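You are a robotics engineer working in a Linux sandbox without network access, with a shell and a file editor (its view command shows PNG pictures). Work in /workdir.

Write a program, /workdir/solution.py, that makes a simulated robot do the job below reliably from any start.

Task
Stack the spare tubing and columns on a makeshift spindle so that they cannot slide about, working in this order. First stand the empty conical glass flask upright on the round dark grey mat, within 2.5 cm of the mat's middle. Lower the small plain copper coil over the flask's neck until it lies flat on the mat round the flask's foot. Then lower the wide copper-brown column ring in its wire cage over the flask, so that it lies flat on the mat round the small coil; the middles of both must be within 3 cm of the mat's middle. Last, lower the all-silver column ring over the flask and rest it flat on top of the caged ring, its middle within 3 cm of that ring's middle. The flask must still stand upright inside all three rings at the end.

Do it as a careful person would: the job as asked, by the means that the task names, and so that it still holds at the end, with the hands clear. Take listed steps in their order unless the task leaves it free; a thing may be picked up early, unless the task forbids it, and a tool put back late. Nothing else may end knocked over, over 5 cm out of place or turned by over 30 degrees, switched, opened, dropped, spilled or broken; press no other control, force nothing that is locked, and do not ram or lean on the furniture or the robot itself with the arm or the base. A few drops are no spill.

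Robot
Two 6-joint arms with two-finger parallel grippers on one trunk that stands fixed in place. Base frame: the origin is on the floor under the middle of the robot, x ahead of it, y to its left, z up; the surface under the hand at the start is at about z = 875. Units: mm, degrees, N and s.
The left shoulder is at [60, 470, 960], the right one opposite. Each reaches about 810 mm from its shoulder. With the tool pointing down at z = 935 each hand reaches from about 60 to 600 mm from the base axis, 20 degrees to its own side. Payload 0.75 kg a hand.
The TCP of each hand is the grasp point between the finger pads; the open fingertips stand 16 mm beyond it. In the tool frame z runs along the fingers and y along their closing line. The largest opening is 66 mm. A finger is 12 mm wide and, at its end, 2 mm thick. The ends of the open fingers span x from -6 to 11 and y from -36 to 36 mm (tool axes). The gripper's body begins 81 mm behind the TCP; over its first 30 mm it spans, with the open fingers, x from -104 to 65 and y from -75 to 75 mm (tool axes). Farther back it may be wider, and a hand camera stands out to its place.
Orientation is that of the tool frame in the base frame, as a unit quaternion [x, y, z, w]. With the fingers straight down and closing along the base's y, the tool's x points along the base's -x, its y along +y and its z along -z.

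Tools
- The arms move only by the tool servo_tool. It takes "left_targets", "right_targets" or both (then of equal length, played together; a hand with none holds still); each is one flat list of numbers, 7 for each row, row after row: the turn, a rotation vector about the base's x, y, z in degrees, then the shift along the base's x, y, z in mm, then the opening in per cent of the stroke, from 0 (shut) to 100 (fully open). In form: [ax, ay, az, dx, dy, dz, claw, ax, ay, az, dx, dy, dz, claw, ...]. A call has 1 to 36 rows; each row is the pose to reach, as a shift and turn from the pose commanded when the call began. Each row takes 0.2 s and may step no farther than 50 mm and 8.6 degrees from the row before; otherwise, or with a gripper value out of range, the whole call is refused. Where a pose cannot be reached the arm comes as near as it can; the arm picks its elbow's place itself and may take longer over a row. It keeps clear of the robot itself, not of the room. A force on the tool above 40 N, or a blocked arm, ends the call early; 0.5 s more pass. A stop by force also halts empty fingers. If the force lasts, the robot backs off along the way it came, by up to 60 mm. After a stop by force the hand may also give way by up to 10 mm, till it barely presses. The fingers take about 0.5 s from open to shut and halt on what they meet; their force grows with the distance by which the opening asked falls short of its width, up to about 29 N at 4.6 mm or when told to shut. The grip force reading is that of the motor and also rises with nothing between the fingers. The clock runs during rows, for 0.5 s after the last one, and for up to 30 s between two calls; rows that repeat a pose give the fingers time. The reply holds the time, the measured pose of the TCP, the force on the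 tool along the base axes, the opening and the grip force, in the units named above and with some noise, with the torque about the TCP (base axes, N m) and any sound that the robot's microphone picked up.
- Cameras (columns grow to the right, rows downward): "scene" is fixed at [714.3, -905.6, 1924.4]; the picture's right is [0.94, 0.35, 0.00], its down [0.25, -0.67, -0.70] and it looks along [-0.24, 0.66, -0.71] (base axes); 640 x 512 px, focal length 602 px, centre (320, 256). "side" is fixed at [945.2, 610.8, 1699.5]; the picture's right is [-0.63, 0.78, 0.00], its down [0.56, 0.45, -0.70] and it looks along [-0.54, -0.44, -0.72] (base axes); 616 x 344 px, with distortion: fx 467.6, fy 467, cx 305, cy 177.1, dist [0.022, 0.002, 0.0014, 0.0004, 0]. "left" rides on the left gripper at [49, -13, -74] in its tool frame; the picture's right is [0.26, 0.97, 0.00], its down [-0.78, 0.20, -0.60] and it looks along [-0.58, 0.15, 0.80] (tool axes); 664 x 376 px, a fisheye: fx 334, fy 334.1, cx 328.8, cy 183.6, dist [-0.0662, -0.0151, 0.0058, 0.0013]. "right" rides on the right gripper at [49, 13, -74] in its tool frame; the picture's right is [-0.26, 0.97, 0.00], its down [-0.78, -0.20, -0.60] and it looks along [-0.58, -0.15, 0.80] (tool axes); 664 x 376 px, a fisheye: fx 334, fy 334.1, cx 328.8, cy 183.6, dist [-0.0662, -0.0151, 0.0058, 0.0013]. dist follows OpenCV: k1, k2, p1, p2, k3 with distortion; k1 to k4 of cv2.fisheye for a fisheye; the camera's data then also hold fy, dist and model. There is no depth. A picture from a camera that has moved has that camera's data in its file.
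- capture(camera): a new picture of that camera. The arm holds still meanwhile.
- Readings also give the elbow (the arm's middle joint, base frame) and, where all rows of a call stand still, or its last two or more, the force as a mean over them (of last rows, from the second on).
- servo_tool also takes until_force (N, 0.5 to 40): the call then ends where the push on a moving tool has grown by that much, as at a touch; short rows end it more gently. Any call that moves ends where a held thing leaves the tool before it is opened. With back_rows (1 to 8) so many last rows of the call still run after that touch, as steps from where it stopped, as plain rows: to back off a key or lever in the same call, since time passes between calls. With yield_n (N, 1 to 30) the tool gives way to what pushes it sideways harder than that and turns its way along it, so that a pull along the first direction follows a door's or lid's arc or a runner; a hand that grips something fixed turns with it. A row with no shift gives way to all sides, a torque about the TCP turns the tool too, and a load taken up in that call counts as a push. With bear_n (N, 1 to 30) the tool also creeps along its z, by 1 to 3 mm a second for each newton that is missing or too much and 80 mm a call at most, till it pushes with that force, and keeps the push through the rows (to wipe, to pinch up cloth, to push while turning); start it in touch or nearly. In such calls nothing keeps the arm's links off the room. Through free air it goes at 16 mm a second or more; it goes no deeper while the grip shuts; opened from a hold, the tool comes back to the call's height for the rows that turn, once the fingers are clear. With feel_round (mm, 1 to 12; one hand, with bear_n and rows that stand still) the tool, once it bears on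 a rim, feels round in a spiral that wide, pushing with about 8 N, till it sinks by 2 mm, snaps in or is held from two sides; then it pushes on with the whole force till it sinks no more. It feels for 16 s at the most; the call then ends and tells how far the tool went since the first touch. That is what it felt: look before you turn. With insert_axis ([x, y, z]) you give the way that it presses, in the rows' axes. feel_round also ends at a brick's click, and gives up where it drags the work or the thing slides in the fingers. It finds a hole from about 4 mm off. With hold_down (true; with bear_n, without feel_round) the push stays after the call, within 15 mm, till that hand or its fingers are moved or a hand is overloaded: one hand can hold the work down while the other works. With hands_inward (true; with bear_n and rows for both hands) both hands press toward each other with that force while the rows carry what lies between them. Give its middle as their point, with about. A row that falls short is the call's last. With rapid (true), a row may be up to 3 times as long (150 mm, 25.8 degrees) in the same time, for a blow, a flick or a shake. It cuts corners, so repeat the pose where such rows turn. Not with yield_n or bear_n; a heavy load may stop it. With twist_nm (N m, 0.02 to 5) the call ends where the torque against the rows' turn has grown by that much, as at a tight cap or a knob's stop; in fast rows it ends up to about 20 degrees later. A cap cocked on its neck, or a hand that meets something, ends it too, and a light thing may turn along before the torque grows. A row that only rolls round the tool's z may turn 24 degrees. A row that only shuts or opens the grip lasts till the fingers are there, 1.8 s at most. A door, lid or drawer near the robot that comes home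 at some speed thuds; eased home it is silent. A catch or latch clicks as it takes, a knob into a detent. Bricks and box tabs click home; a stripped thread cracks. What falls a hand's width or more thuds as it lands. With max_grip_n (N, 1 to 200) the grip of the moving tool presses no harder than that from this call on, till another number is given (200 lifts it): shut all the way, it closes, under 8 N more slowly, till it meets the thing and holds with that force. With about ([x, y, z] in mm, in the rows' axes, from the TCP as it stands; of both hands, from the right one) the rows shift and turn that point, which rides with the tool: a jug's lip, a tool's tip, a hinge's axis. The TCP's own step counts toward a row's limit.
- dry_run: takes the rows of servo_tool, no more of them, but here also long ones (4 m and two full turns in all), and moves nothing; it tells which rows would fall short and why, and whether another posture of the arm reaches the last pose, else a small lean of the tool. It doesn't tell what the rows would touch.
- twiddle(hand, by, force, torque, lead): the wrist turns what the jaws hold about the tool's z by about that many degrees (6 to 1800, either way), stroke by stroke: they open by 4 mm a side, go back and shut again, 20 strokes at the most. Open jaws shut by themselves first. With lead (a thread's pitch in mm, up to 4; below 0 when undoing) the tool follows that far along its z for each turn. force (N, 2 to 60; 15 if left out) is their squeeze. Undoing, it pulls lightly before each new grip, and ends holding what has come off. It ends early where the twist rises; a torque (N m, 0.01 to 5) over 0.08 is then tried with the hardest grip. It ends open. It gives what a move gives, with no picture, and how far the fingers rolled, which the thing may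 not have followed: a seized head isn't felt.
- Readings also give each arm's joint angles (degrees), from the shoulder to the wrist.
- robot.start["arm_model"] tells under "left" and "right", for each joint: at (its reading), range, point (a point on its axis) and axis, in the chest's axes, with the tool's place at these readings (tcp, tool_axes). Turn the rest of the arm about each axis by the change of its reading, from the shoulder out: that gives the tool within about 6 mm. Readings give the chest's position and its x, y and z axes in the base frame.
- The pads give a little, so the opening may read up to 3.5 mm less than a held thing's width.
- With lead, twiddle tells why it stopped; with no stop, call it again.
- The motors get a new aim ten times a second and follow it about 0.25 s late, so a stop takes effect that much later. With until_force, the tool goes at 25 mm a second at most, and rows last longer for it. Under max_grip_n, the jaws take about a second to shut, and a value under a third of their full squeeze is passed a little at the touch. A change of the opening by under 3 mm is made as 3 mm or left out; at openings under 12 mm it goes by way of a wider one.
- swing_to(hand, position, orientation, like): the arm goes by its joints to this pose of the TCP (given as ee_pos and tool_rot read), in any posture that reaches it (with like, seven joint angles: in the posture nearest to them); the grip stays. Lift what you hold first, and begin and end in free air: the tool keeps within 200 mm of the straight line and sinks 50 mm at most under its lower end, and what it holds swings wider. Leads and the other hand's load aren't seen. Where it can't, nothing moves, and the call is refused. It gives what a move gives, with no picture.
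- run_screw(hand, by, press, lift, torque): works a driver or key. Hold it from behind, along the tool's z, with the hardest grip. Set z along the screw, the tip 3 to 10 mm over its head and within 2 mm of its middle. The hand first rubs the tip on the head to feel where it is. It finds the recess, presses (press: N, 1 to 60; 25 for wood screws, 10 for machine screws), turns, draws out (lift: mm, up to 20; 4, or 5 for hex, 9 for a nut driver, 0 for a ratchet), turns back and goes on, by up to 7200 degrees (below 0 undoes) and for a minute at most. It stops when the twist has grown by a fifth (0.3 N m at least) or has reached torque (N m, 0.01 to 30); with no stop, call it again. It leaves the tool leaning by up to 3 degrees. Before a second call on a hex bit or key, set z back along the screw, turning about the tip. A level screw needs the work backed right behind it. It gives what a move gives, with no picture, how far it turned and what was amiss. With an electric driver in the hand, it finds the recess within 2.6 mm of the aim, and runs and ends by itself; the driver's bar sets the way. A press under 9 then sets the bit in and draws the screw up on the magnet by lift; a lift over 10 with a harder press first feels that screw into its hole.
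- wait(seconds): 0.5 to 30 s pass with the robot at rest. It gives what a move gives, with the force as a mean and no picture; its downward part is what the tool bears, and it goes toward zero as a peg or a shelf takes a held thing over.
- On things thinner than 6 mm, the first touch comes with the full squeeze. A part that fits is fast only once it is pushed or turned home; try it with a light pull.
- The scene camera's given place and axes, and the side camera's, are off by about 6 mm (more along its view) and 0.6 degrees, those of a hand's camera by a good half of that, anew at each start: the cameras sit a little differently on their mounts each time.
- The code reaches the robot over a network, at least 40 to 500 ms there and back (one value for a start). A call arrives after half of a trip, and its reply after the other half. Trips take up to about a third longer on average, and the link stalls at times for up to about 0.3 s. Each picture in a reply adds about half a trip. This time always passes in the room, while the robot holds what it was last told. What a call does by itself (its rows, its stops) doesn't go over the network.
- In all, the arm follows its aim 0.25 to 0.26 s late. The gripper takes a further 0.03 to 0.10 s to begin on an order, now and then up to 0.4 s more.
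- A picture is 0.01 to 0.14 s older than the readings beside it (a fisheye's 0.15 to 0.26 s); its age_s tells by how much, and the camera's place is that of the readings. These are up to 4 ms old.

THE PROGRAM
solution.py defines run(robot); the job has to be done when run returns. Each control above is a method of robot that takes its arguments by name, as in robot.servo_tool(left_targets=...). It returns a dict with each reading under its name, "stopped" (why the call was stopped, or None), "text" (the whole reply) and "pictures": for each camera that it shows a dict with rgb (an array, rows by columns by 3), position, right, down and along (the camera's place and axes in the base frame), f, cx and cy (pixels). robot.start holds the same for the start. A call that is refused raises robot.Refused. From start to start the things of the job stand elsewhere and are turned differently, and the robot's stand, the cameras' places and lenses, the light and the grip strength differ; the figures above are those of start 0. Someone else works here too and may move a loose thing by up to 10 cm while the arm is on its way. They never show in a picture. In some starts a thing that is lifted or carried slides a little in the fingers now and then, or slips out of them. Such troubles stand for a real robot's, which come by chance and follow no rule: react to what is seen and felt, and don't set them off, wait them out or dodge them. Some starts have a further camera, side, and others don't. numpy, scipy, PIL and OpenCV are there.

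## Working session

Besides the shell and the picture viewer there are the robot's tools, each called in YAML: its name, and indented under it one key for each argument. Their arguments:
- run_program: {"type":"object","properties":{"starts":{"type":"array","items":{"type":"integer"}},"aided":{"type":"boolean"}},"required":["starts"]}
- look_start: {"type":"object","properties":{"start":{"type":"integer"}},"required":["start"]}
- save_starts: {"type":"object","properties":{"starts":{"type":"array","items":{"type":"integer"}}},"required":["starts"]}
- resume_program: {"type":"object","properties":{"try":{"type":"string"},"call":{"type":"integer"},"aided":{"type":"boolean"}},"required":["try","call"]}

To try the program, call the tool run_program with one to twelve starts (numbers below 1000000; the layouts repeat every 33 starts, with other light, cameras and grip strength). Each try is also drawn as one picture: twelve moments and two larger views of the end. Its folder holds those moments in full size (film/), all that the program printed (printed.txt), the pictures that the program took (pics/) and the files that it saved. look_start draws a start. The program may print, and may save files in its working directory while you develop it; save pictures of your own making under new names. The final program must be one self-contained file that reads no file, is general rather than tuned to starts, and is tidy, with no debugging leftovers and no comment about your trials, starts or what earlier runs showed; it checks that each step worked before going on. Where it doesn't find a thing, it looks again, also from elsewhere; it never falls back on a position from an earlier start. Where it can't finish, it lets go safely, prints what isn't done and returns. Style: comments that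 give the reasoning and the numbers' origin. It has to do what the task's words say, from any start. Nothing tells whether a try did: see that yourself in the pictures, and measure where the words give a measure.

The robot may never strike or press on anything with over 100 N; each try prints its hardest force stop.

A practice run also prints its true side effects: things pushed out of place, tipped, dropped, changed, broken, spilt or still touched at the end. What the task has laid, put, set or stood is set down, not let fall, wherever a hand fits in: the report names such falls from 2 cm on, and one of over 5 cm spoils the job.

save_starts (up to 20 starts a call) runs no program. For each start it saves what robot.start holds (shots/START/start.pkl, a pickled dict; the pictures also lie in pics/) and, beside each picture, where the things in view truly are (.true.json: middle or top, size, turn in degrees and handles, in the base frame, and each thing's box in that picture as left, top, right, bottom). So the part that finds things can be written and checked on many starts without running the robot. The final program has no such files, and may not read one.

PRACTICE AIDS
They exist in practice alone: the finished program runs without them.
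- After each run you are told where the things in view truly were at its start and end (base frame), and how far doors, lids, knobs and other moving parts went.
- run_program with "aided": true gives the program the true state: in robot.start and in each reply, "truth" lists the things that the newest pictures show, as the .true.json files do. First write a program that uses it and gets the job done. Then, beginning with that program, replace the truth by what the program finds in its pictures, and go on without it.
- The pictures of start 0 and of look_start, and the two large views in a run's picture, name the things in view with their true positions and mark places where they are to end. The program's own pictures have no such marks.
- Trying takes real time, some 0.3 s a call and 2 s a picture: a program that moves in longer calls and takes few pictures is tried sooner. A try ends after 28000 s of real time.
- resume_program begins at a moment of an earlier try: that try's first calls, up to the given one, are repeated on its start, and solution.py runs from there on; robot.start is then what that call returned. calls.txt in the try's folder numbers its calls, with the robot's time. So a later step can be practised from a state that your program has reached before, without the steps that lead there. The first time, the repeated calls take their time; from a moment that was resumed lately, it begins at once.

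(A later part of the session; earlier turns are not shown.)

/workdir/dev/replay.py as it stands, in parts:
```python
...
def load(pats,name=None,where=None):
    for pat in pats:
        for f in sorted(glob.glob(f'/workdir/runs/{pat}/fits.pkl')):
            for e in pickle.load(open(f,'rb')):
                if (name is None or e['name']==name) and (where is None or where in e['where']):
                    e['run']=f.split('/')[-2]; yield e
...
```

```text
truly, at the start (base frame, mm): conical flask middle [513.0, 117.0, 928.0], turned 82.0 degrees; mouse mat middle [379.0, -118.0, 876.0], turned -104.0 degrees; tubing coil middle [372.0, 84.0, 883.0], turned -73.0 degrees; capillary column middle [389.0, 405.0, 892.0], turned 173.0 degrees; packed column middle [332.0, -418.0, 892.0], turned -77.0 degrees; centrifuge tube middle [594.0, 158.0, 938.0], turned -90.0 degrees; centrifuge tube middle [594.0, 262.0, 938.0], turned -90.0 degrees; autosampler vial middle [568.0, 35.0, 896.0], turned -90.0 degrees; autosampler vial middle [568.0, -75.0, 896.0], turned -90.0 degrees; autosampler vial middle [568.0, -9.0, 896.0], turned -90.0 degrees; crimp cap middle [580.0, -180.0, 958.0], turned -90.0 degrees; tube rack middle [620.0, 210.0, 905.0], turned -90.0 degrees; centrifuge tube middle [646.0, 158.0, 938.0], turned -90.0 degrees; headspace vial middle [580.0, -180.0, 918.0], turned -90.0 degrees; crimp cap middle [580.0, -220.0, 958.0], turned -90.0 degrees; vial rack middle [590.0, -20.0, 885.0], turned -90.0 degrees
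truly, at the end (base frame, mm): conical flask middle [379.0, -115.0, 931.0], turned 55.0 degrees; mouse mat middle [379.0, -116.0, 876.0], turned -104.0 degrees; tubing coil middle [373.0, -120.0, 886.0], turned -59.0 degrees; capillary column middle [372.0, -116.0, 895.0], turned 69.0 degrees; packed column middle [373.0, -114.0, 929.0], turned 38.0 degrees; crimping ram middle [630.0, -460.0, 1028.0], slid to -0.0 (shut 0.0, open 45.0); marker pen middle [555.0, 560.0, 884.0], turned -86.0 degrees; vortex mixer speed dial middle [595.0, 458.0, 911.0], turned to 0.0 degrees (shut 0.0, open 240.0); crimping press lever middle [633.0, -505.0, 1242.0], turned to -0.0 degrees (shut 0.0, open 65.0); block heater power switch middle [574.0, 620.0, 919.0], turned to -0.0 degrees (shut 0.0, open 20.0); crimp cap middle [580.0, -260.0, 958.0], turned -90.0 degrees; block heater heat dial middle [564.0, 668.0, 917.0], turned to 0.0 degrees (shut 0.0, open 270.0); centrifuge tube middle [594.0, 262.0, 938.0], turned -90.0 degrees; headspace vial middle [580.0, -260.0, 918.0], turned -90.0 degrees; crimp cap middle [580.0, -220.0, 958.0], turned -90.0 degrees; sample prep upper drawer middle [440.0, 410.0, 734.0], slid to 0.0 (shut 0.0, open 360.0)
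truly, parts that move: crimping press lever turns from 0 (shut) to 65 (open) degrees: -0 at the start, -0 to -0 on the way, -0 at the end; vortex mixer speed dial turns from 0 (shut) to 240 (open) degrees: 0 at the start, 0 to 0 on the way, 0 at the end; block heater power switch turns from 0 (shut) to 20 (open) degrees: -0 at the start, -0 to -0 on the way, -0 at the end; block heater heat dial turns from 0 (shut) to 270 (open) degrees: 0 at the start, 0 to 0 on the way, 0 at the end; sample prep upper drawer slides from 0 (shut) to 360 (open) mm: 0 at the start, 0 to 0 on the way, 0 at the end; vial upper drawer slides from 0 (shut) to 360 (open) mm: 0 at the start, 0 to 0 on the way, 0 at the end; crimping ram slides from 0 (shut) to 45 (open) mm: -0 at the start, -0 to -0 on the way, -0 at the end; vortex mixer cup slides from 0 (shut) to 3 (open) mm: -0 at the start, -0 to -0 on the way, -0 at the end
Setback: the left arm was stopped: stopped in row 7 (left hand): the held thing left the tool; the commanded pose is now the measured one
The stack stands.

start 131: the program ran to its end; ended at 239 s after 129 calls; force stops 0; side effects: none; picture: runs/028_start131/film.png
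truly, at the start (base frame, mm): conical flask middle [505.0, 221.0, 928.0], turned 150.0 degrees; mouse mat middle [406.0, -14.0, 876.0], turned 3.0 degrees; tubing coil middle [345.0, 180.0, 883.0], turned -34.0 degrees; capillary column middle [438.0, 432.0, 892.0], turned 25.0 degrees; packed column middle [407.0, -348.0, 892.0], turned -143.0 degrees; centrifuge tube middle [594.0, 258.0, 938.0], turned -90.0 degrees; centrifuge tube middle [594.0, 362.0, 938.0], turned -90.0 degrees; crimp cap middle [580.0, -80.0, 958.0], turned -90.0 degrees; crimp cap middle [580.0, -120.0, 958.0], turned -90.0 degrees; tube rack middle [620.0, 310.0, 905.0], turned -90.0 degrees; autosampler vial middle [568.0, 135.0, 896.0], turned -90.0 degrees; centrifuge tube middle [646.0, 258.0, 938.0], turned -90.0 degrees; headspace vial middle [580.0, -80.0, 918.0], turned -90.0 degrees; autosampler vial middle [568.0, 25.0, 896.0], turned -90.0 degrees; centrifuge tube middle [646.0, 362.0, 938.0], turned -90.0 degrees; crimp cap middle [580.0, -160.0, 958.0], turned -90.0 degrees
truly, at the end (base frame, mm): conical flask middle [408.0, -15.0, 931.0], turned 101.0 degrees; mouse mat middle [406.0, -16.0, 876.0], turned 3.0 degrees; tubing coil middle [407.0, -14.0, 886.0], turned -83.0 degrees; capillary column middle [406.0, -11.0, 895.0], turned -101.0 degrees; packed column middle [407.0, -9.0, 929.0], turned -62.0 degrees; crimping ram middle [630.0, -360.0, 1028.0], slid to -0.0 (shut 0.0, open 45.0); centrifuge tube middle [594.0, 362.0, 938.0], turned -90.0 degrees; crimping press lever middle [633.0, -405.0, 1242.0], turned to -0.0 degrees (shut 0.0, open 65.0); vortex mixer speed dial middle [595.0, 558.0, 911.0], turned to 0.0 degrees (shut 0.0, open 240.0); sample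 reader scan key middle [593.0, -618.0, 898.0], slid to -0.0 (shut 0.0, open 2.0); marker pen middle [555.0, 660.0, 884.0], turned -86.0 degrees; centrifuge tube middle [646.0, 362.0, 938.0], turned -90.0 degrees; centrifuge tube middle [594.0, 258.0, 938.0], turned -90.0 degrees; bench cloth middle [377.0, -782.0, 876.0], its own corners [[266.0, -668.0, 876.0], [261.0, -885.0, 877.0], [481.0, -892.0, 876.0], [486.0, -674.0, 877.0]], 100% lying open; tube rack middle [620.0, 310.0, 905.0], turned -90.0 degrees; vortex mixer cup middle [700.0, 530.0, 973.0], slid to -0.0 (shut 0.0, open 3.0)
truly, parts that move: crimping ram slides from 0 (shut) to 45 (open) mm: -0 at the start, -0 to -0 on the way, -0 at the end; crimping press lever turns from 0 (shut) to 65 (open) degrees: -0 at the start, -0 to -0 on the way, -0 at the end; sample reader scan key slides from 0 (shut) to 2 (open) mm: -0 at the start, -0 to -0 on the way, -0 at the end; vortex mixer speed dial turns from 0 (shut) to 240 (open) degrees: 0 at the start, 0 to 0 on the way, 0 at the end; sample prep upper drawer slides from 0 (shut) to 360 (open) mm: 0 at the start, 0 to 0 on the way, 0 at the end; vortex mixer cup slides from 0 (shut) to 3 (open) mm: -0 at the start, -0 to -0 on the way, -0 at the end; sample prep lower drawer slides from 0 (shut) to 360 (open) mm: 0 at the start, 0 to 0 on the way, 0 at the end; vial upper drawer slides from 0 (shut) to 360 (open) mm: 0 at the start, 0 to 0 on the way, 0 at the end
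The stack stands.

start 132: the program ran to its end; ended at 209 s after 126 calls; force stops 0; side effects: none; picture: runs/028_start132/film.png
truly, at the start (base frame, mm): conical flask middle [512.0, 204.0, 928.0], turned -55.0 degrees; mouse mat middle [442.0, -16.0, 876.0], turned 179.0 degrees; tubing coil middle [324.0, 204.0, 883.0], turned 119.0 degrees; capillary column middle [409.0, 518.0, 892.0], turned 163.0 degrees; packed column middle [437.0, -353.0, 892.0], turned -100.0 degrees; centrifuge tube middle [594.0, 362.0, 938.0], turned -90.0 degrees; centrifuge tube middle [594.0, 258.0, 938.0], turned -90.0 degrees; tube rack middle [620.0, 310.0, 905.0], turned -90.0 degrees; centrifuge tube middle [646.0, 362.0, 938.0], turned -90.0 degrees; centrifuge tube middle [646.0, 258.0, 938.0], turned -90.0 degrees; autosampler vial middle [568.0, 135.0, 896.0], turned -90.0 degrees; crimp cap middle [580.0, -80.0, 958.0], turned -90.0 degrees; crimp cap middle [580.0, -120.0, 958.0], turned -90.0 degrees; autosampler vial middle [568.0, 25.0, 896.0], turned -90.0 degrees; autosampler vial middle [612.0, 135.0, 896.0], turned -90.0 degrees; headspace vial middle [580.0, -80.0, 918.0], turned -90.0 degrees
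truly, at the end (base frame, mm): conical flask middle [442.0, -15.0, 931.0], turned -97.0 degrees; mouse mat middle [442.0, -16.0, 876.0], turned 179.0 degrees; tubing coil middle [436.0, -15.0, 886.0], turned 51.0 degrees; capillary column middle [433.0, -16.0, 895.0], turned 37.0 degrees; packed column middle [435.0, -13.0, 929.0], turned -26.0 degrees; crimping ram middle [630.0, -360.0, 1028.0], slid to -0.0 (shut 0.0, open 45.0); crimping press lever middle [633.0, -405.0, 1242.0], turned to -0.0 degrees (shut 0.0, open 65.0); centrifuge tube middle [594.0, 362.0, 938.0], turned -90.0 degrees; vortex mixer speed dial middle [595.0, 558.0, 911.0], turned to 0.0 degrees (shut 0.0, open 240.0); sample reader scan key middle [593.0, -618.0, 898.0], slid to -0.0 (shut 0.0, open 2.0); marker pen middle [555.0, 660.0, 884.0], turned -86.0 degrees; centrifuge tube middle [646.0, 362.0, 938.0], turned -90.0 degrees; centrifuge tube middle [594.0, 258.0, 938.0], turned -90.0 degrees; bench cloth middle [377.0, -782.0, 876.0], its own corners [[266.0, -668.0, 876.0], [261.0, -885.0, 877.0], [481.0, -892.0, 876.0], [486.0, -674.0, 877.0]], 100% lying open; tube rack middle [620.0, 310.0, 905.0], turned -90.0 degrees; vortex mixer cup middle [700.0, 530.0, 973.0], slid to -0.0 (shut 0.0, open 3.0)
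truly, parts that move: crimping ram slides from 0 (shut) to 45 (open) mm: -0 at the start, -0 to -0 on the way, -0 at the end; vortex mixer speed dial turns from 0 (shut) to 240 (open) degrees: 0 at the start, 0 to 0 on the way, 0 at the end; crimping press lever turns from 0 (shut) to 65 (open) degrees: -0 at the start, -0 to -0 on the way, -0 at the end; sample reader scan key slides from 0 (shut) to 2 (open) mm: -0 at the start, -0 to -0 on the way, -0 at the end; sample prep upper drawer slides from 0 (shut) to 360 (open) mm: 0 at the start, 0 to 0 on the way, 0 at the end; vortex mixer cup slides from 0 (shut) to 3 (open) mm: -0 at the start, -0 to -0 on the way, -0 at the end; block heater power switch turns from 0 (shut) to 20 (open) degrees: -0 at the start, -0 to -0 on the way, -0 at the end; sample prep lower drawer slides from 0 (shut) to 360 (open) mm: 0 at the start, 0 to 0 on the way, 0 at the end
The stack stands.

start 133: the program ran to its end; ended at 173 s after 117 calls; force stops 0; side effects: none; picture: runs/028_start133/film.png
truly, at the start (base frame, mm): conical flask middle [473.0, 232.0, 928.0], turned 56.0 degrees; mouse mat middle [390.0, 0.0, 876.0], turned -90.0 degrees; tubing coil middle [330.0, 180.0, 883.0], turned 74.0 degrees; capillary column middle [447.0, 455.0, 892.0], turned -90.0 degrees; packed column middle [399.0, -282.0, 892.0], turned -58.0 degrees; crimping ram middle [630.0, -360.0, 1028.0], slid to -0.0 (shut 0.0, open 45.0); sample reader scan key middle [593.0, -618.0, 898.0], slid to -0.0 (shut 0.0, open 2.0); crimping press lever middle [633.0, -405.0, 1242.0], turned to -0.0 degrees (shut 0.0, open 65.0); sample reader middle [665.0, -580.0, 950.0], turned -90.0 degrees; bench cloth middle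 [377.0, -782.0, 876.0], its own corners [[266.0, -668.0, 876.0], [261.0, -885.0, 877.0], [481.0, -892.0, 876.0], [486.0, -674.0, 877.0]], 100% lying open; used vial pot middle [550.0, -770.0, 930.0], turned -90.0 degrees; vial upper drawer middle [440.0, -265.0, 734.0], slid to 0.0 (shut 0.0, open 360.0); crimp cap middle [580.0, -160.0, 958.0], turned -90.0 degrees; centrifuge tube middle [594.0, 258.0, 938.0], turned -90.0 degrees; headspace vial middle [580.0, -160.0, 918.0], turned -90.0 degrees; centrifuge tube middle [594.0, 362.0, 938.0], turned -90.0 degrees
truly, at the end (base frame, mm): conical flask middle [391.0, 2.0, 931.0], turned -1.0 degrees; mouse mat middle [390.0, 0.0, 876.0], turned -90.0 degrees; tubing coil middle [389.0, 5.0, 886.0], turned 24.0 degrees; capillary column middle [390.0, 5.0, 895.0], turned 167.0 degrees; packed column middle [388.0, 5.0, 929.0], turned 12.0 degrees; crimping ram middle [630.0, -360.0, 1028.0], slid to -0.0 (shut 0.0, open 45.0); centrifuge tube middle [594.0, 362.0, 938.0], turned -90.0 degrees; crimping press lever middle [633.0, -405.0, 1242.0], turned to -0.0 degrees (shut 0.0, open 65.0); vortex mixer speed dial middle [595.0, 558.0, 911.0], turned to 0.0 degrees (shut 0.0, open 240.0); sample reader scan key middle [593.0, -618.0, 898.0], slid to -0.0 (shut 0.0, open 2.0); marker pen middle [555.0, 660.0, 884.0], turned -86.0 degrees; centrifuge tube middle [646.0, 362.0, 938.0], turned -90.0 degrees; centrifuge tube middle [594.0, 258.0, 938.0], turned -90.0 degrees; bench cloth middle [377.0, -782.0, 876.0], its own corners [[266.0, -668.0, 876.0], [261.0, -885.0, 877.0], [481.0, -892.0, 876.0], [486.0, -674.0, 877.0]], 100% lying open; tube rack middle [620.0, 310.0, 905.0], turned -90.0 degrees; block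 heater power switch middle [574.0, 720.0, 919.0], turned to -0.0 degrees (shut 0.0, open 20.0)
truly, parts that move: crimping ram slides from 0 (shut) to 45 (open) mm: -0 at the start, -0 to -0 on the way, -0 at the end; sample reader scan key slides from 0 (shut) to 2 (open) mm: -0 at the start, -0 to -0 on the way, -0 at the end; crimping press lever turns from 0 (shut) to 65 (open) degrees: -0 at the start, -0 to -0 on the way, -0 at the end; vial upper drawer slides from 0 (shut) to 360 (open) mm: 0 at the start, 0 to 0 on the way, 0 at the end; vortex mixer speed dial turns from 0 (shut) to 240 (open) degrees: 0 at the start, 0 to 0 on the way, 0 at the end; sample prep upper drawer slides from 0 (shut) to 360 (open) mm: 0 at the start, 0 to 0 on the way, 0 at the end; vortex mixer cup slides from 0 (shut) to 3 (open) mm: -0 at the start, -0 to -0 on the way, -0 at the end; block heater power switch turns from 0 (shut) to 20 (open) degrees: -0 at the start, -0 to -0 on the way, -0 at the end
The stack stands.

start 134: the program ran to its end; ended at 195 s after 122 calls; force stops 0; side effects: none; picture: runs/028_start134/film.png
truly, at the start (base frame, mm): conical flask middle [514.0, 233.0, 928.0], turned 11.0 degrees; mouse mat middle [377.0, -18.0, 876.0], turned -173.0 degrees; tubing coil middle [317.0, 204.0, 883.0], turned -77.0 degrees; capillary column middle [361.0, 485.0, 892.0], turned 5.0 degrees; packed column middle [363.0, -304.0, 892.0], turned 121.0 degrees; centrifuge tube middle [594.0, 258.0, 938.0], turned -90.0 degrees; crimp cap middle [580.0, -80.0, 958.0], turned -90.0 degrees; centrifuge tube middle [594.0, 362.0, 938.0], turned -90.0 degrees; crimp cap middle [580.0, -120.0, 958.0], turned -90.0 degrees;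 autosampler vial middle [568.0, 25.0, 896.0], turned -90.0 degrees; headspace vial middle [580.0, -80.0, 918.0], turned -90.0 degrees; autosampler vial middle [568.0, 135.0, 896.0], turned -90.0 degrees; autosampler vial middle [568.0, 91.0, 896.0], turned -90.0 degrees; crimp cap middle [580.0, -160.0, 958.0], turned -90.0 degrees; headspace vial middle [580.0, -120.0, 918.0], turned -90.0 degrees; centrifuge tube middle [646.0, 258.0, 938.0], turned -90.0 degrees
truly, at the end (base frame, mm): conical flask middle [371.0, -21.0, 931.0], turned -38.0 degrees; mouse mat middle [377.0, -18.0, 876.0], turned -173.0 degrees; tubing coil middle [369.0, -18.0, 886.0], turned -127.0 degrees; capillary column middle [366.0, -17.0, 895.0], turned -124.0 degrees; packed column middle [369.0, -16.0, 929.0], turned -163.0 degrees; crimping ram middle [630.0, -360.0, 1028.0], slid to -0.0 (shut 0.0, open 45.0); centrifuge tube middle [594.0, 362.0, 938.0], turned -90.0 degrees; crimping press lever middle [633.0, -405.0, 1242.0], turned to -0.0 degrees (shut 0.0, open 65.0); vortex mixer speed dial middle [595.0, 558.0, 911.0], turned to 0.0 degrees (shut 0.0, open 240.0); sample reader scan key middle [593.0, -618.0, 898.0], slid to -0.0 (shut 0.0, open 2.0); marker pen middle [555.0, 660.0, 884.0], turned -86.0 degrees; centrifuge tube middle [646.0, 362.0, 938.0], turned -90.0 degrees; centrifuge tube middle [594.0, 258.0, 938.0], turned -90.0 degrees; bench cloth middle [377.0, -782.0, 876.0], its own corners [[266.0, -668.0, 876.0], [261.0, -885.0, 877.0], [481.0, -892.0, 876.0], [486.0, -674.0, 877.0]], 100% lying open; tube rack middle [620.0, 310.0, 905.0], turned -90.0 degrees; vortex mixer cup middle [700.0, 530.0, 973.0], slid to -0.0 (shut 0.0, open 3.0)
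truly, parts that move: crimping ram slides from 0 (shut) to 45 (open) mm: -0 at the start, -0 to -0 on the way, -0 at the end; crimping press lever turns from 0 (shut) to 65 (open) degrees: -0 at the start, -0 to -0 on the way, -0 at the end; sample reader scan key slides from 0 (shut) to 2 (open) mm: -0 at the start, -0 to -0 on the way, -0 at the end; vortex mixer speed dial turns from 0 (shut) to 240 (open) degrees: 0 at the start, 0 to 0 on the way, 0 at the end; sample prep upper drawer slides from 0 (shut) to 360 (open) mm: 0 at the start, 0 to 0 on the way, 0 at the end; block heater power switch turns from 0 (shut) to 20 (open) degrees: -0 at the start, -0 to -0 on the way, -0 at the end; sample prep lower drawer slides from 0 (shut) to 360 (open) mm: 0 at the start, 0 to 0 on the way, 0 at the end; vial upper drawer slides from 0 (shut) to 360 (open) mm: 0 at the start, 0 to 0 on the way, 0 at the end
The stack stands.

start 135: the program ran to its end; ended at 181 s after 121 calls; force stops 0; side effects: none; picture: runs/028_start135/film.png
truly, at the start (base frame, mm): conical flask middle [469.0, 241.0, 928.0], turned 159.0 degrees; mouse mat middle [424.0, -54.0, 876.0], turned 10.0 degrees; tubing coil middle [325.0, 191.0, 883.0], turned -70.0 degrees; capillary column middle [452.0, 480.0, 892.0], turned 85.0 degrees; packed column middle [445.0, -302.0, 892.0], turned -2.0 degrees; centrifuge tube middle [594.0, 362.0, 938.0], turned -90.0 degrees; centrifuge tube middle [594.0, 258.0, 938.0], turned -90.0 degrees; crimp cap middle [580.0, -80.0, 958.0], turned -90.0 degrees; crimp cap middle [580.0, -120.0, 958.0], turned -90.0 degrees; centrifuge tube middle [646.0, 362.0, 938.0], turned -90.0 degrees; headspace vial middle [580.0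, -80.0, 918.0], turned -90.0 degrees; autosampler vial middle [568.0, 25.0, 896.0], turned -90.0 degrees; crimp cap middle [580.0, -160.0, 958.0], turned -90.0 degrees; tube rack middle [620.0, 310.0, 905.0], turned -90.0 degrees; headspace vial middle [580.0, -120.0, 918.0], turned -90.0 degrees; vortex mixer speed dial middle [595.0, 558.0, 911.0], turned to 0.0 degrees (shut 0.0, open 240.0)
truly, at the end (base frame, mm): conical flask middle [424.0, -59.0, 931.0], turned 79.0 degrees; mouse mat middle [424.0, -54.0, 876.0], turned 10.0 degrees; tubing coil middle [421.0, -55.0, 886.0], turned -130.0 degrees; capillary column middle [420.0, -56.0, 895.0], turned -26.0 degrees; packed column middle [423.0, -55.0, 929.0], turned 43.0 degrees; crimping ram middle [630.0, -360.0, 1028.0], slid to -0.0 (shut 0.0, open 45.0); centrifuge tube middle [594.0, 362.0, 938.0], turned -90.0 degrees; crimping press lever middle [633.0, -405.0, 1242.0], turned to -0.0 degrees (shut 0.0, open 65.0); vortex mixer speed dial middle [595.0, 558.0, 911.0], turned to 0.0 degrees (shut 0.0, open 240.0); sample reader scan key middle [593.0, -618.0, 898.0], slid to -0.0 (shut 0.0, open 2.0); marker pen middle [555.0, 660.0, 884.0], turned -86.0 degrees; centrifuge tube middle [646.0, 362.0, 938.0], turned -90.0 degrees; centrifuge tube middle [594.0, 258.0, 938.0], turned -90.0 degrees; bench cloth middle [377.0, -782.0, 876.0], its own corners [[266.0, -668.0, 876.0], [261.0, -885.0, 877.0], [481.0, -892.0, 876.0], [486.0, -674.0, 877.0]], 100% lying open; tube rack middle [620.0, 310.0, 905.0], turned -90.0 degrees; vortex mixer cup middle [700.0, 530.0, 973.0], slid to -0.0 (shut 0.0, open 3.0)
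truly, parts that move: vortex mixer speed dial turns from 0 (shut) to 240 (open) degrees: 0 at the start, 0 to 0 on the way, 0 at the end; crimping ram slides from 0 (shut) to 45 (open) mm: -0 at the start, -0 to -0 on the way, -0 at the end; crimping press lever turns from 0 (shut) to 65 (open) degrees: -0 at the start, -0 to -0 on the way, -0 at the end; vortex mixer cup slides from 0 (shut) to 3 (open) mm: -0 at the start, -0 to -0 on the way, -0 at the end; sample prep upper drawer slides from 0 (shut) to 360 (open) mm: 0 at the start, 0 to 0 on the way, 0 at the end; sample reader scan key slides from 0 (shut) to 2 (open) mm: -0 at the start, -0 to -0 on the way, -0 at the end; block heater power switch turns from 0 (shut) to 20 (open) degrees: -0 at the start, -0 to -0 on the way, -0 at the end; sample prep lower drawer slides from 0 (shut) to 360 (open) mm: 0 at the start, 0 to 0 on the way, 0 at the end
The stack stands.
```

```bash
cd /workdir && python dev/rs.py 028 | grep -v low: | cut -c1-200
```

```text
== 028_start124 ['#127', '243s']
   ** moved coil [382.0, 174.0, 883.0] -> [370.0, 173.0, 883.0] tilt 0 at call 45
   ** moved coil [370.0, 173.0, 883.0] -> [328.0, 171.0, 883.0] tilt 0 at call 46
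   ** moved cage [450.0, 463.0, 892.0] -> [444.0, 460.0, 892.0] tilt 0 at call 82
   ** moved silver [392.0, -295.0, 892.0] -> [390.0, -287.0, 894.0] tilt 1 at call 109
   end: flask 5 coil 7 cage 9 silver 3 z [931, 886, 895, 929] tilt [0, 0, 0, 0]
== 028_start125 ['#119', '176s']
   end: flask 7 coil 8 cage 8 silver 4 z [931, 886, 895, 929] tilt [0, 0, 0, 0]
== 028_start126 ['#178', '298s']
   ** moved coil [322.0, 195.0, 883.0] -> [323.0, 121.0, 883.0] tilt 0 at call 43
   !! stack/travel the right arm was stopped: stopped in row 6 (right hand): the held thing left the tool; the commanded pose is now the measured one
   ** moved coil [351.0, 24.0, 883.0] -> [343.0, 27.0, 883.0] tilt 0 at call 107
   end: flask 1 coil 7 cage 5 silver 4 z [931, 886, 895, 929] tilt [0, 0, 0, 0]
== 028_start127 ['#125', '208s']
   ** moved flask [455.0, 144.0, 928.0] -> [536.0, 192.0, 928.0] tilt 0 at call 5
   ** moved coil [309.0, 171.0, 883.0] -> [302.0, 168.0, 883.0] tilt 0 at call 52
   end: flask 1 coil 2 cage 4 silver 3 z [931, 886, 895, 929] tilt [0, 0, 0, 0]
== 028_start128 ['#169', '246s']
   end: flask 2 coil 6 cage 8 silver 4 z [931, 886, 895, 929] tilt [0, 0, 0, 0]
== 028_start129 ['#170', '262s']
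   ** moved silver [407.0, -254.0, 892.0] -> [388.0, -303.0, 892.0] tilt 0 at call 93
   ** moved silver [388.0, -303.0, 892.0] -> [385.0, -312.0, 892.0] tilt 0 at call 94
   ** moved silver [385.0, -312.0, 892.0] -> [374.0, -341.0, 892.0] tilt 0 at call 95
   ** moved silver [374.0, -341.0, 892.0] -> [373.0, -353.0, 892.0] tilt 0 at call 102
   ** moved flask [332.0, -8.0, 931.0] -> [343.0, 3.0, 937.0] tilt 16 at call 105
   !! stack/aim the caged ring is not seen round the flask
   ** moved flask [343.0, 4.0, 937.0] -> [333.0, -8.0, 931.0] tilt 0 at call 108
   !! stack/aim the caged ring is not seen round the flask
   !! put_aside/put_on_bench/set_down the silver ring meets something 8 mm above its place
   !! put_aside/put_on_bench/set_down the silver ring meets something 9 mm above its place
   !! put_aside/put_on_bench/set_down the silver ring meets something 11 mm above its place
   ** moved silver [350.0, -172.0, 901.0] -> [351.0, -172.0, 894.0] tilt 2 at call 138
   ** moved silver [351.0, -173.0, 894.0] -> [358.0, -184.0, 893.0] tilt 1 at call 152
   end: flask 5 coil 5 cage 10 silver 3 z [931, 886, 895, 929] tilt [0, 0, 0, 0]
== 028_start130 ['#142', '235s']
   ** moved coil [372.0, 84.0, 883.0] -> [366.0, 81.0, 883.0] tilt 0 at call 50
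   ** moved cage [389.0, 405.0, 892.0] -> [380.0, 345.0, 892.0] tilt 0 at call 72
   ** moved cage [380.0, 345.0, 892.0] -> [377.0, 324.0, 893.0] tilt 0 at call 73
   ** moved cage [377.0, 324.0, 893.0] -> [376.0, 318.0, 892.0] tilt 0 at call 74
   ** moved cage [376.0, 318.0, 892.0] -> [370.0, 313.0, 892.0] tilt 0 at call 81
   !! fetch/put_on_bench/travel the left arm was stopped: stopped in row 7 (left hand): the held thing left the tool; the commanded pose is now the measured one
   ** moved cage [367.0, 274.0, 892.0] -> [360.0, 270.0, 893.0] tilt 0 at call 100
   end: flask 1 coil 7 cage 7 silver 2 z [931, 886, 895, 929] tilt [0, 0, 0, 0]
== 028_start131 ['#129', '239s']
   ** moved coil [345.0, 180.0, 883.0] -> [334.0, 184.0, 883.0] tilt 0 at call 50
   ** moved cage [438.0, 432.0, 892.0] -> [392.0, 455.0, 892.0] tilt 0 at call 72
   ** moved cage [392.0, 455.0, 892.0] -> [387.0, 449.0, 892.0] tilt 0 at call 82
   ** moved silver [407.0, -348.0, 892.0] -> [408.0, -354.0, 894.0] tilt 1 at call 111
   end: flask 2 coil 2 cage 5 silver 2 z [931, 886, 895, 929] tilt [0, 0, 0, 0]
== 028_start132 ['#126', '209s']
   ** moved flask [512.0, 204.0, 928.0] -> [511.0, 252.0, 928.0] tilt 0 at call 7
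   ** moved flask [511.0, 252.0, 928.0] -> [511.0, 274.0, 928.0] tilt 0 at call 8
   ** moved coil [324.0, 204.0, 883.0] -> [317.0, 201.0, 883.0] tilt 0 at call 57
   end: flask 1 coil 6 cage 9 silver 4 z [931, 886, 895, 929] tilt [0, 0, 0, 0]
== 028_start133 ['#117', '173s']
   end: flask 2 coil 5 cage 5 silver 2 z [931, 886, 895, 929] tilt [0, 0, 0, 0]
== 028_start134 ['#122', '195s']
   ** moved coil [317.0, 204.0, 883.0] -> [362.0, 203.0, 883.0] tilt 0 at call 41
   ** moved coil [362.0, 203.0, 883.0] -> [371.0, 203.0, 883.0] tilt 0 at call 42
   end: flask 7 coil 8 cage 11 silver 3 z [931, 886, 895, 929] tilt [0, 0, 0, 0]
== 028_start135 ['#121', '181s']
   ** moved coil [325.0, 191.0, 883.0] -> [317.0, 191.0, 883.0] tilt 1 at call 51
   end: flask 5 coil 3 cage 4 silver 3 z [931, 886, 895, 929] tilt [0, 0, 0, 0]
```

```bash
cd /workdir && cat dev/lg.sh; dev/lg.sh 028_start129 92 140 250
```

```text
#!/bin/bash
# lg.sh run from to
awk -v a=$2 -v b=$3 '{ if (match($0,/#[0-9]+/)) n=substr($0,RSTART+1,RLENGTH-1)+0; if (n>=a && n<=b) print }' /workdir/runs/$1/log.txt | sed 's/ q \[[^]]*\]//; s/\/settle\/move//; s/find_near\/refind/fn/; s/  */ /g; s/the commanded pose is now the measured one//g' | cut -c1-${4:-190}
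 fit#92 fetch/pick/sight/fn silver [ 379. -247.9 866. ] d[-30.1 21.2 -9. ] tilt [3.8 6.3] m 0.38 s 0.54 true-off [-28. 6.1 -9. ] t0
** moved silver [407.0, -254.0, 892.0] -> [388.0, -303.0, 892.0] tilt 0 at call 93
#93 133s fetch/pick r n5 [ 327.4 -303.7 943.7] F [0.1 1.6 6. ] w 37.8 0.1 flask:332,-8,878,t0 silver:388,-303,875,t0 
** moved silver [388.0, -303.0, 892.0] -> [385.0, -312.0, 892.0] tilt 0 at call 94
 fit#94 fetch/pick/sight/fn silver [ 375.4 -302.7 869.8] d[-20.8 -43.6 -3.6] tilt [-6.3 0.4] m 0.28 s 0.57 true-off [-9.6 9.3 -5.2] t0
 fit#94 fetch/pick/sight/fn silver [ 372.6 -311.9 873.1] d[-0.1 0.7 -0.3] tilt [3.2 0.5] m 0.33 s 0.53 true-off [-12.4 0.1 -1.9] t0
 fit#94 fetch/pick/sight/fn silver [ 492.8 -146. 872.5] d[ 3.1 -4.4 -0.9] tilt [-0. 1.5] m 0.07 s 0.34 true-off [107.8 166. -2.5] t0
 fit#94 fetch/pick/sight/fn silver [ 476.1 -187. 881.5] d[-4.5 8.6 8.1] tilt [5.6 2.3] m 0.06 s 0.45 true-off [ 91.1 125. 6.5] t0
** moved silver [385.0, -312.0, 892.0] -> [374.0, -341.0, 892.0] tilt 0 at call 95
#95 136s fetch/pick/rise/move r n5 [ 330.6 -301.4 1033.4] F [ 1.1 1.3 -7.9] w 37.8 0.0 flask:332,-8,878,t0 silver:374,-341,875,t0 
#96 138s fetch/pick/move r n6 [ 292.8 -319.2 1037.8] F [9.8 9.8 0.7] w 37.8 0.0 flask:332,-8,878,t0 silver:374,-341,875,t0 
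 fit#97 fetch/pick/sight/fn silver [ 345.1 -356. 874.1] d[-28. -40.2 -0.3] tilt [-4.1 5.8] m 0.39 s 0.72 true-off [-28.9 -15. -0.9] t0
#98 140s fetch/pick r n5 [ 281.3 -347.8 947.4] F [-0.2 2.4 6.3] w 37.8 0.1 flask:332,-8,878,t0 silver:374,-341,875,t0 
 fit#99 fetch/pick/sight/fn silver [ 358.1 -347.9 884.1] d[-3.7 -3.7 6.8] tilt [ 2.8 -2.7] m 0.37 s 0.64 true-off [-15.9 -6.9 9.1] t0
#100 142s fetch/pick r n5 [ 273.8 -355. 902.8] F [1. 0.8 6.3] w 37.8 0.0 flask:332,-8,878,t0 silver:374,-341,875,t0 
 fit#101 fetch/pick/sight/fn silver [ 354.2 -355.1 880.7] d[-0.9 -4. 1.2] tilt [-0.7 -1.3] m 0.38 s 0.60 true-off [-19.8 -14.1 5.7] t0
** moved silver [374.0, -341.0, 892.0] -> [373.0, -353.0, 892.0] tilt 0 at call 102
#102 144s fetch/pick/grip r n3 [ 274.2 -355.2 902.5] F [-0.1 1.7 5.9] w 9.0 33.2 flask:332,-8,878,t0 silver:373,-353,875,t0 
#103 145s fetch/pick/move r n3 [ 274.1 -354.4 915.7] F [ 0.5 0.3 -10.2] w 9.0 33.1 flask:332,-8,878,t0 silver:373,-352,887,t0 
 fit#104 fetch/pick/check_hold silver [ 351.6 -364.7 890.9] d[ -2.5 -10.5 -0.2] tilt [-0.3 0.2] m 0.33 s 0.53 true-off [-21.4 -12.7 2.9] t0
** moved flask [332.0, -8.0, 931.0] -> [343.0, 3.0, 937.0] tilt 16 at call 105
#105 152s stack/travel r n28 [ 279. -135.5 1031.6] F [ -4.9 -12.2 -4.7] w 9.0 32.9 flask:343,3,875,t16 silver:287,-56,967,t11 
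 fit#106 stack/check_hold silver [ 281.4 -58.3 1004.4] d[-0.9 -0.6 -1.5] tilt [-1.5 1.6] m 0.24 s 0.52 true-off [-5.6 -2.3 15.4] t11
 fit#106 stack/check_hold silver [286.4 -55.1 994.4] d[ 4.1 2.5 -11.5] tilt [-0.4 4.2] m 0.30 s 0.58 true-off [-0.6 0.9 5.4] t11
 fit#106 stack/fn flask [331.9 10.3 901.1] d[-8.4 13.3 29.4] tilt [-0.6 9.9] m 0.47 s 0.59 true-off [-11.1 7.3 17.1] t16
 fit#106 stack/aim/refind cage [332.9 3.6 908.4] d[-20.4 -8. -5.3] tilt [-1. 1.] m 0.12 s 0.61 true-off [ 4.9 6.6 30.4] t0
!! stack/aim the caged ring is not seen round the flask
#107 155s take_stock r n0 [ 279. -134.7 1032. ] F [ -4.2 -10.6 -3.5] w 9.0 33.3 flask:343,4,875,t16 silver:286,-55,967,t11 
** moved flask [343.0, 4.0, 937.0] -> [333.0, -8.0, 931.0] tilt 0 at call 108
#108 157s stack/travel r n7 [ 321.8 -137.5 1089.9] F [ -7.8 -10.8 -6.8] w 9.0 33.1 flask:333,-8,878,t0 silver:307,-69,1007,t17 
 fit#109 stack/check_hold silver [ 310.8 -56.4 1054.4] d[ 0.2 0.3 -0.3] tilt [0.2 1. ] m 0.28 s 0.58 true-off [ 3.8 12.6 15.4] t17
 fit#109 stack/fn flask [356.1 23.1 927.5] d[ 2.7 11.5 13.8] tilt [ 6.2 -8. ] m 0.20 s 1.00 true-off [23.1 31.1 49.5] t0
 fit#109 stack/fn flask [352.4 23.2 926.2] d[ -4.4 -25. 12.4] tilt [ 5.7 -6. ] m 0.18 s 1.00 true-off [19.4 31.2 48.2] t0
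 fit#109 stack/fn flask [348.8 23.5 926.2] d[ 4. -6.6 12.4] tilt [ 6.1 -4. ] m 0.16 s 1.00 true-off [15.8 31.5 48.2] t0
 fit#109 stack/fn flask [366.9 78. 859.6] d[ 4.1 -54.2 -54.2] tilt [-11.2 -9.3] m 0.23 s 1.00 true-off [ 33.9 86. -18.4] t0
#110 159s stack/travel r n2 [ 333.9 -143.5 1087.3] F [ 9.4 14.2 6.4] w 9.0 33.6 flask:333,-8,878,t0 silver:318,-76,1002,t17 
 fit#111 stack/check_hold silver [ 322.8 -62.8 1051.1] d[ 0.4 -0.1 -0.2] tilt [-0.3 0.4] m 0.29 s 0.57 true-off [ 4.8 13.2 16.1] t17
 fit#111 stack/fn flask [356.5 34.8 938.7] d[ 3.2 23.2 25. ] tilt [ 7.6 -0.2] m 0.22 s 0.72 true-off [23.5 42.8 60.7] t0
 fit#111 stack/fn flask [356.7 35.4 937.9] d[11.8 5.2 24.1] tilt [ 7.4 -0.5] m 0.21 s 0.72 true-off [23.7 43.4 59.9] t0
 fit#111 stack/fn flask [340.4 135.2 919.8] d[-1.5 -6. 6. ] tilt [0.2 0.5] m 0.28 s 0.60 true-off [ 7.4 143.2 41.8] t0
 fit#111 stack/fn flask [346.5 31.8 910.7] d[-10.4 -16.4 -3. ] tilt [ 3.1 -2.3] m 0.20 s 1.00 true-off [13.5 39.8 32.7] t0
 fit#111 stack/aim/refind cage [343.8 14.7 903.3] d[-12.1 1. -13.1] tilt [-3.6 0. ] m 0.16 s 0.64 true-off [15.8 17.7 25.3] t0
!! stack/aim the caged ring is not seen round the flask
#112 162s take_stock r n0 [ 334. -144.4 1087.4] F [ 8.2 12.5 4.7] w 9.0 33.0 flask:333,-8,878,t0 silver:318,-76,1002,t17 
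#113 166s put_aside/put_on_bench/travel r n15 [ 264.7 -230.5 981.7] F [ 0.4 -2. 1.9] w 9.0 32.7 flask:333,-8,878,t0 silver:341,-171,955,t3 
 fit#114 put_aside/put_on_bench/check_hold silver [ 339.5 -195.5 946. ] d[ 1.9 -1.6 0.4] tilt [-3.8 -1.2] m 0.15 s 0.52 true-off [ -1.5 -24.5 -14. ] t3
 fit#114 put_aside/put_on_bench/check_hold silver [ 340.7 -188.6 950.5] d[3.1 5.3 4.9] tilt [-8.5 3.7] m 0.25 s 0.54 true-off [ -0.3 -17.6 -9.5] t3
#115 170s put_aside/put_on_bench/set_down/carry r n9 [ 260.1 -242.6 904.4] F [-0.3 6. 10.2] w 9.0 32.7 flask:333,-8,878,t0 silver:329,-172,874,t11 
#116 170s put_aside/put_on_bench/set_down/feel_down/move r n2 [ 263.3 -240.1 903.9] F [ -8.7 -10.6 7.8] w 8.6 33.2 flask:333,-8,878,t0 silver:333,-170,872,t12 
#117 172s put_aside/put_on_bench/set_down/feel_down/move r n2 [ 263.3 -239.3 903.2] F [-0.2 -1.4 16.1] w 8.6 33.1 flask:333,-8,878,t0 silver:333,-169,871,t11 
!! put_aside/put_on_bench/set_down the silver ring meets something 8 mm above its place
#118 173s take_stock r n0 [ 263.4 -239.2 903.1] F [-0.4 -1.4 16.8] w 8.6 33.1 flask:333,-8,878,t0 silver:333,-169,871,t11 
#119 176s put_aside/put_on_bench/travel r n8 [ 248.1 -210.7 954.2] F [ -3.1 -11.6 -3.2] w 8.6 32.8 flask:333,-8,878,t0 silver:338,-168,923,t14 
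 fit#120 put_aside/put_on_bench/check_hold silver [ 337.6 -195.3 935.7] d[ 1.8 -4.4 2.1] tilt [-2.1 -1.1] m 0.17 s 0.52 true-off [ -0.4 -27.3 -11.3] t14
 fit#120 put_aside/put_on_bench/check_hold silver [ 327.1 -193.3 934.9] d[-8.6 -2.4 1.3] tilt [-5.1 -7.4] m 0.22 s 0.49 true-off [-10.9 -25.3 -12.1] t14
#121 178s put_aside/put_on_bench/set_down/carry r n7 [ 247.5 -208.1 906.1] F [-1.9 1.2 9.2] w 8.6 32.3 flask:333,-8,878,t0 silver:337,-164,874,t17 
#122 179s put_aside/put_on_bench/set_down/feel_down/move r n2 [ 248.7 -208.6 904.7] F [-6.9 -5.3 11.6] w 8.6 33.5 flask:333,-8,878,t0 silver:338,-164,873,t18 
#123 180s put_aside/put_on_bench/set_down/feel_down/move r n2 [ 248.8 -208.2 904.1] F [-7.5 -7. 18.3] w 8.6 32.9 flask:333,-8,878,t0 silver:338,-164,871,t18 
!! put_aside/put_on_bench/set_down the silver ring meets something 9 mm above its place
#124 182s take_stock r n0 [ 249. -207.9 903.7] F [-6.7 -5.7 16.8] w 8.6 32.8 flask:334,-8,878,t0 silver:338,-164,870,t19 
#125 184s put_aside/put_on_bench/travel r n5 [ 248.1 -204.2 954.1] F [ -2.5 -10. -3.5] w 8.6 33.5 flask:334,-7,878,t0 silver:338,-163,921,t16 
 fit#126 put_aside/put_on_bench/check_hold silver [ 338.6 -188. 938.3] d[ 1.9 -0.4 5.2] tilt [-0.8 -2.1] m 0.16 s 0.51 true-off [ 0.6 -25. -9.7] t16
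 fit#126 put_aside/put_on_bench/check_hold silver [ 328.7 -185.6 934.4] d[-8. 2. 1.4] tilt [-0.7 -9. ] m 0.18 s 0.50 true-off [ -9.3 -22.6 -13.6] t16
#127 187s put_aside/put_on_bench/set_down/carry r n7 [ 247.2 -207.5 905.9] F [-1. 0.2 8.1] w 8.6 33.5 flask:334,-7,878,t0 silver:338,-167,873,t16 
#128 188s put_aside/put_on_bench/set_down/feel_down/move r n2 [ 247.9 -206.9 905.6] F [ -7.5 -13.5 11.1] w 8.6 33.7 flask:334,-7,878,t0 silver:338,-166,873,t16 
#129 189s put_aside/put_on_bench/set_down/feel_down/move r n2 [ 248. -206. 904.9] F [ -7.5 -16.5 15.8] w 9.0 33.3 flask:334,-7,878,t0 silver:338,-166,871,t17 
!! put_aside/put_on_bench/set_down the silver ring meets something 11 mm above its place
#130 190s take_stock r n0 [ 248. -205.5 904.6] F [ -8.7 -14.1 15.6] w 9.0 33.3 flask:334,-7,878,t0 silver:338,-166,870,t18 
#131 192s put_aside/put_on_bench/travel r n5 [ 246.4 -202.9 952.2] F [ 1.2 3.2 -8.6] w 8.6 32.8 flask:334,-6,878,t0 silver:337,-164,919,t13 
 fit#132 put_aside/put_on_bench/check_hold silver [ 336.6 -189.1 931.1] d[ 0.6 -2.5 -0.7] tilt [-1.2 1. ] m 0.17 s 0.50 true-off [ -0.4 -25.1 -8.9] t12
 fit#132 put_aside/put_on_bench/check_hold silver [ 325.2 -185.6 930.7] d[-10.8 1. -1.1] tilt [-4.9 -5.5] m 0.23 s 0.48 true-off [-11.8 -21.6 -9.3] t12
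#133 195s put_aside/put_on_bench/set_down/carry r n6 [ 259.4 -209.6 914. ] F [-0.1 3.3 8.4] w 8.6 32.4 flask:334,-6,878,t0 silver:348,-174,870,t11 
#134 196s put_aside/put_on_bench/set_down/feel_down/move r n2 [ 260. -207.8 911.1] F [-0.2 0.9 8.5] w 8.6 32.6 flask:334,-6,878,t0 silver:349,-173,872,t9 
#135 197s put_aside/put_on_bench/set_down/feel_down/move r n2 [ 260.5 -206.5 909.2] F [-4.3 1.6 13.7] w 8.2 32.6 flask:334,-6,878,t0 silver:350,-172,875,t7 
#136 198s put_aside/put_on_bench/set_down/feel_down/move r n2 [ 260.5 -206. 908.1] F [-5.3 -1.3 13.8] w 8.2 33.1 flask:334,-6,878,t0 silver:350,-172,873,t7 
#137 199s put_aside/put_on_bench/set_down/feel_down/move r n2 [ 261. -206. 907.8] F [-3.8 6.6 24.9] w 8.2 32.7 flask:334,-6,878,t0 silver:350,-172,873,t6 
** moved silver [350.0, -172.0, 901.0] -> [351.0, -172.0, 894.0] tilt 2 at call 138
#138 200s put_aside/put_on_bench/let_go/grip r n3 [ 262. -210.1 898.9] F [0.6 1.7 6.1] w 18.3 0.5 flask:334,-6,878,t0 silver:351,-172,875,t2 
#139 202s put_aside/put_on_bench/let_go/move r n5 [ 261.7 -210.3 943.3] F [ 0.8 2.2 -9.3] w 18.3 0.0 flask:334,-6,878,t0 silver:351,-173,874,t1 
#140 204s put_aside/put_on_bench/let_go/rise/move r n6 [ 263.6 -209. 1053.8] F [ 1.2 0.8 -7.3] w 18.3 0.0 flask:334,-6,878,t0 silver:351,-173,874,t1 
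```

```bash
cd /workdir && cat > dev/clr.py <<'E'
import re,glob,sys,collections,numpy as np
D=collections.defaultdict(list)
for f in sorted(sum((glob.glob(f'runs/{r}_*/log.txt') for r in sys.argv[1:]),[])):
    prev=None
    for l in open(f):
        m=re.match(r'#(\d+) \d+s (\S+) [lr] n(\d+) \[\s*(\S+)\s+(\S+)\s+(\S+?)\s*\].* w (\S+) .*flask:(-?\d+),(-?\d+),(-?\d+),t(\d+).* (coil|cage|silver):(-?\d+),(-?\d+),(-?\d+),t(\d+)',l)
        if not m: continue
        if float(m[7])<3: continue
        d=np.hypot(int(m[8])-int(m[13]),int(m[9])-int(m[14]))
        if m[2]=='stack/travel' and d<130: D[m[12],'short'].append((int(m[15])-984,int(m[16]),f.split('/')[1][-3:]))
        if m[2].startswith('stack/carry') and prev=='stack/travel': D[m[12],'over'].append((int(m[15])-984,int(m[16]),round(d)))
        prev=m[2]
for k,v in D.items():
    v.sort();print(k,len(v),'med',np.median([x[0] for x in v]),'tilt med/max',np.median([x[1] for x in v]),max(x[1] for x in v),v[:8], 'maxd',max(x[2] for x in v))
E
python dev/clr.py 021 022 023 027 028
python - <<'E'
import pickle,glob,sys,numpy as np
sys.path.insert(0,'/workdir/dev')
from scipy.spatial.transform import Rotation as R
for f in sorted(glob.glob('/workdir/runs/02[78]_*/fits.pkl')):
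    F=pickle.load(open(f,'rb'));a=[]
    for x in F:
        p=x['pic'];A=R.from_matrix(np.array([p['right'],p['down'],p['along']]).T)
        a.append(np.degrees((R.from_matrix(x['axes'])*A.inv()).magnitude()))
    print(f.split('/')[-2],np.percentile(a,[50,90,100]).round(1))
E
```

```text
('coil', 'short') 49 med 28.0 tilt med/max 2.0 5 [(11, 5, 't66'), (13, 5, '132'), (14, 5, '116'), (15, 2, 't63'), (16, 4, 't50'), (17, 5, 't59'), (20, 3, 'rt6'), (22, 3, 't72')] maxd t72
('coil', 'over') 49 med 11.0 tilt med/max 2.0 4 [(4, 4, 7), (6, 2, 9), (7, 3, 7), (7, 3, 7), (9, 1, 1), (9, 2, 4), (9, 3, 5), (9, 3, 6)] maxd 11
('cage', 'short') 67 med 25.0 tilt med/max 3.0 9 [(2, 7, 't59'), (4, 6, '121'), (5, 7, '125'), (6, 8, 't59'), (7, 6, '116'), (8, 7, '125'), (9, 7, '116'), (14, 4, 't66')] maxd t72
('cage', 'over') 49 med 11.0 tilt med/max 2.0 4 [(-1, 2, 6), (0, 4, 7), (5, 2, 8), (7, 1, 8), (8, 2, 7), (8, 2, 9), (9, 1, 1), (9, 1, 10)] maxd 10
('silver', 'short') 52 med 25.0 tilt med/max 3.0 17 [(-17, 11, '129'), (-2, 11, '129'), (3, 9, 't63'), (7, 6, 't61'), (13, 5, 't62'), (14, 6, '127'), (15, 6, '128'), (17, 3, 't67')] maxd t72
('silver', 'over') 49 med 7.0 tilt med/max 2.0 5 [(-1, 5, 12), (3, 3, 7), (4, 1, 10), (4, 2, 2), (4, 2, 2), (5, 2, 1), (5, 2, 5), (5, 2, 7)] maxd 17
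027_start112 [0.9 1.9 2.7]
027_start113 [3.1 4.2 5.3]
027_start114 [1.8 3.1 4.6]
027_start115 [2.7 4.1 4.2]
027_start116 [2.7 3.5 4.5]
027_start117 [5.1 5.5 5.8]
027_start118 [3.7 4.7 5.6]
027_start119 [0.9 3.1 3.8]
027_start120 [2.6 5.3 6. ]
027_start121 [3.6 4.  4.5]
027_start122 [1.7 2.1 3.5]
027_start123 [3.  3.6 3.9]
028_start124 [ 2.2  3.8 14.2]
028_start125 [6.4 7.3 7.9]
028_start126 [1.7 2.6 3.2]
028_start127 [2.1 3.4 5.1]
028_start128 [3.5 5.5 7.3]
028_start129 [ 8.6 17.9 17.9]
028_start130 [2.4 3.4 4. ]
028_start131 [2.  3.1 4. ]
028_start132 [2.9 3.3 5.9]
028_start133 [2.2 4.2 5.3]
028_start134 [2.6 3.4 3.6]
028_start135 [1.8 3.5 3.8]
```

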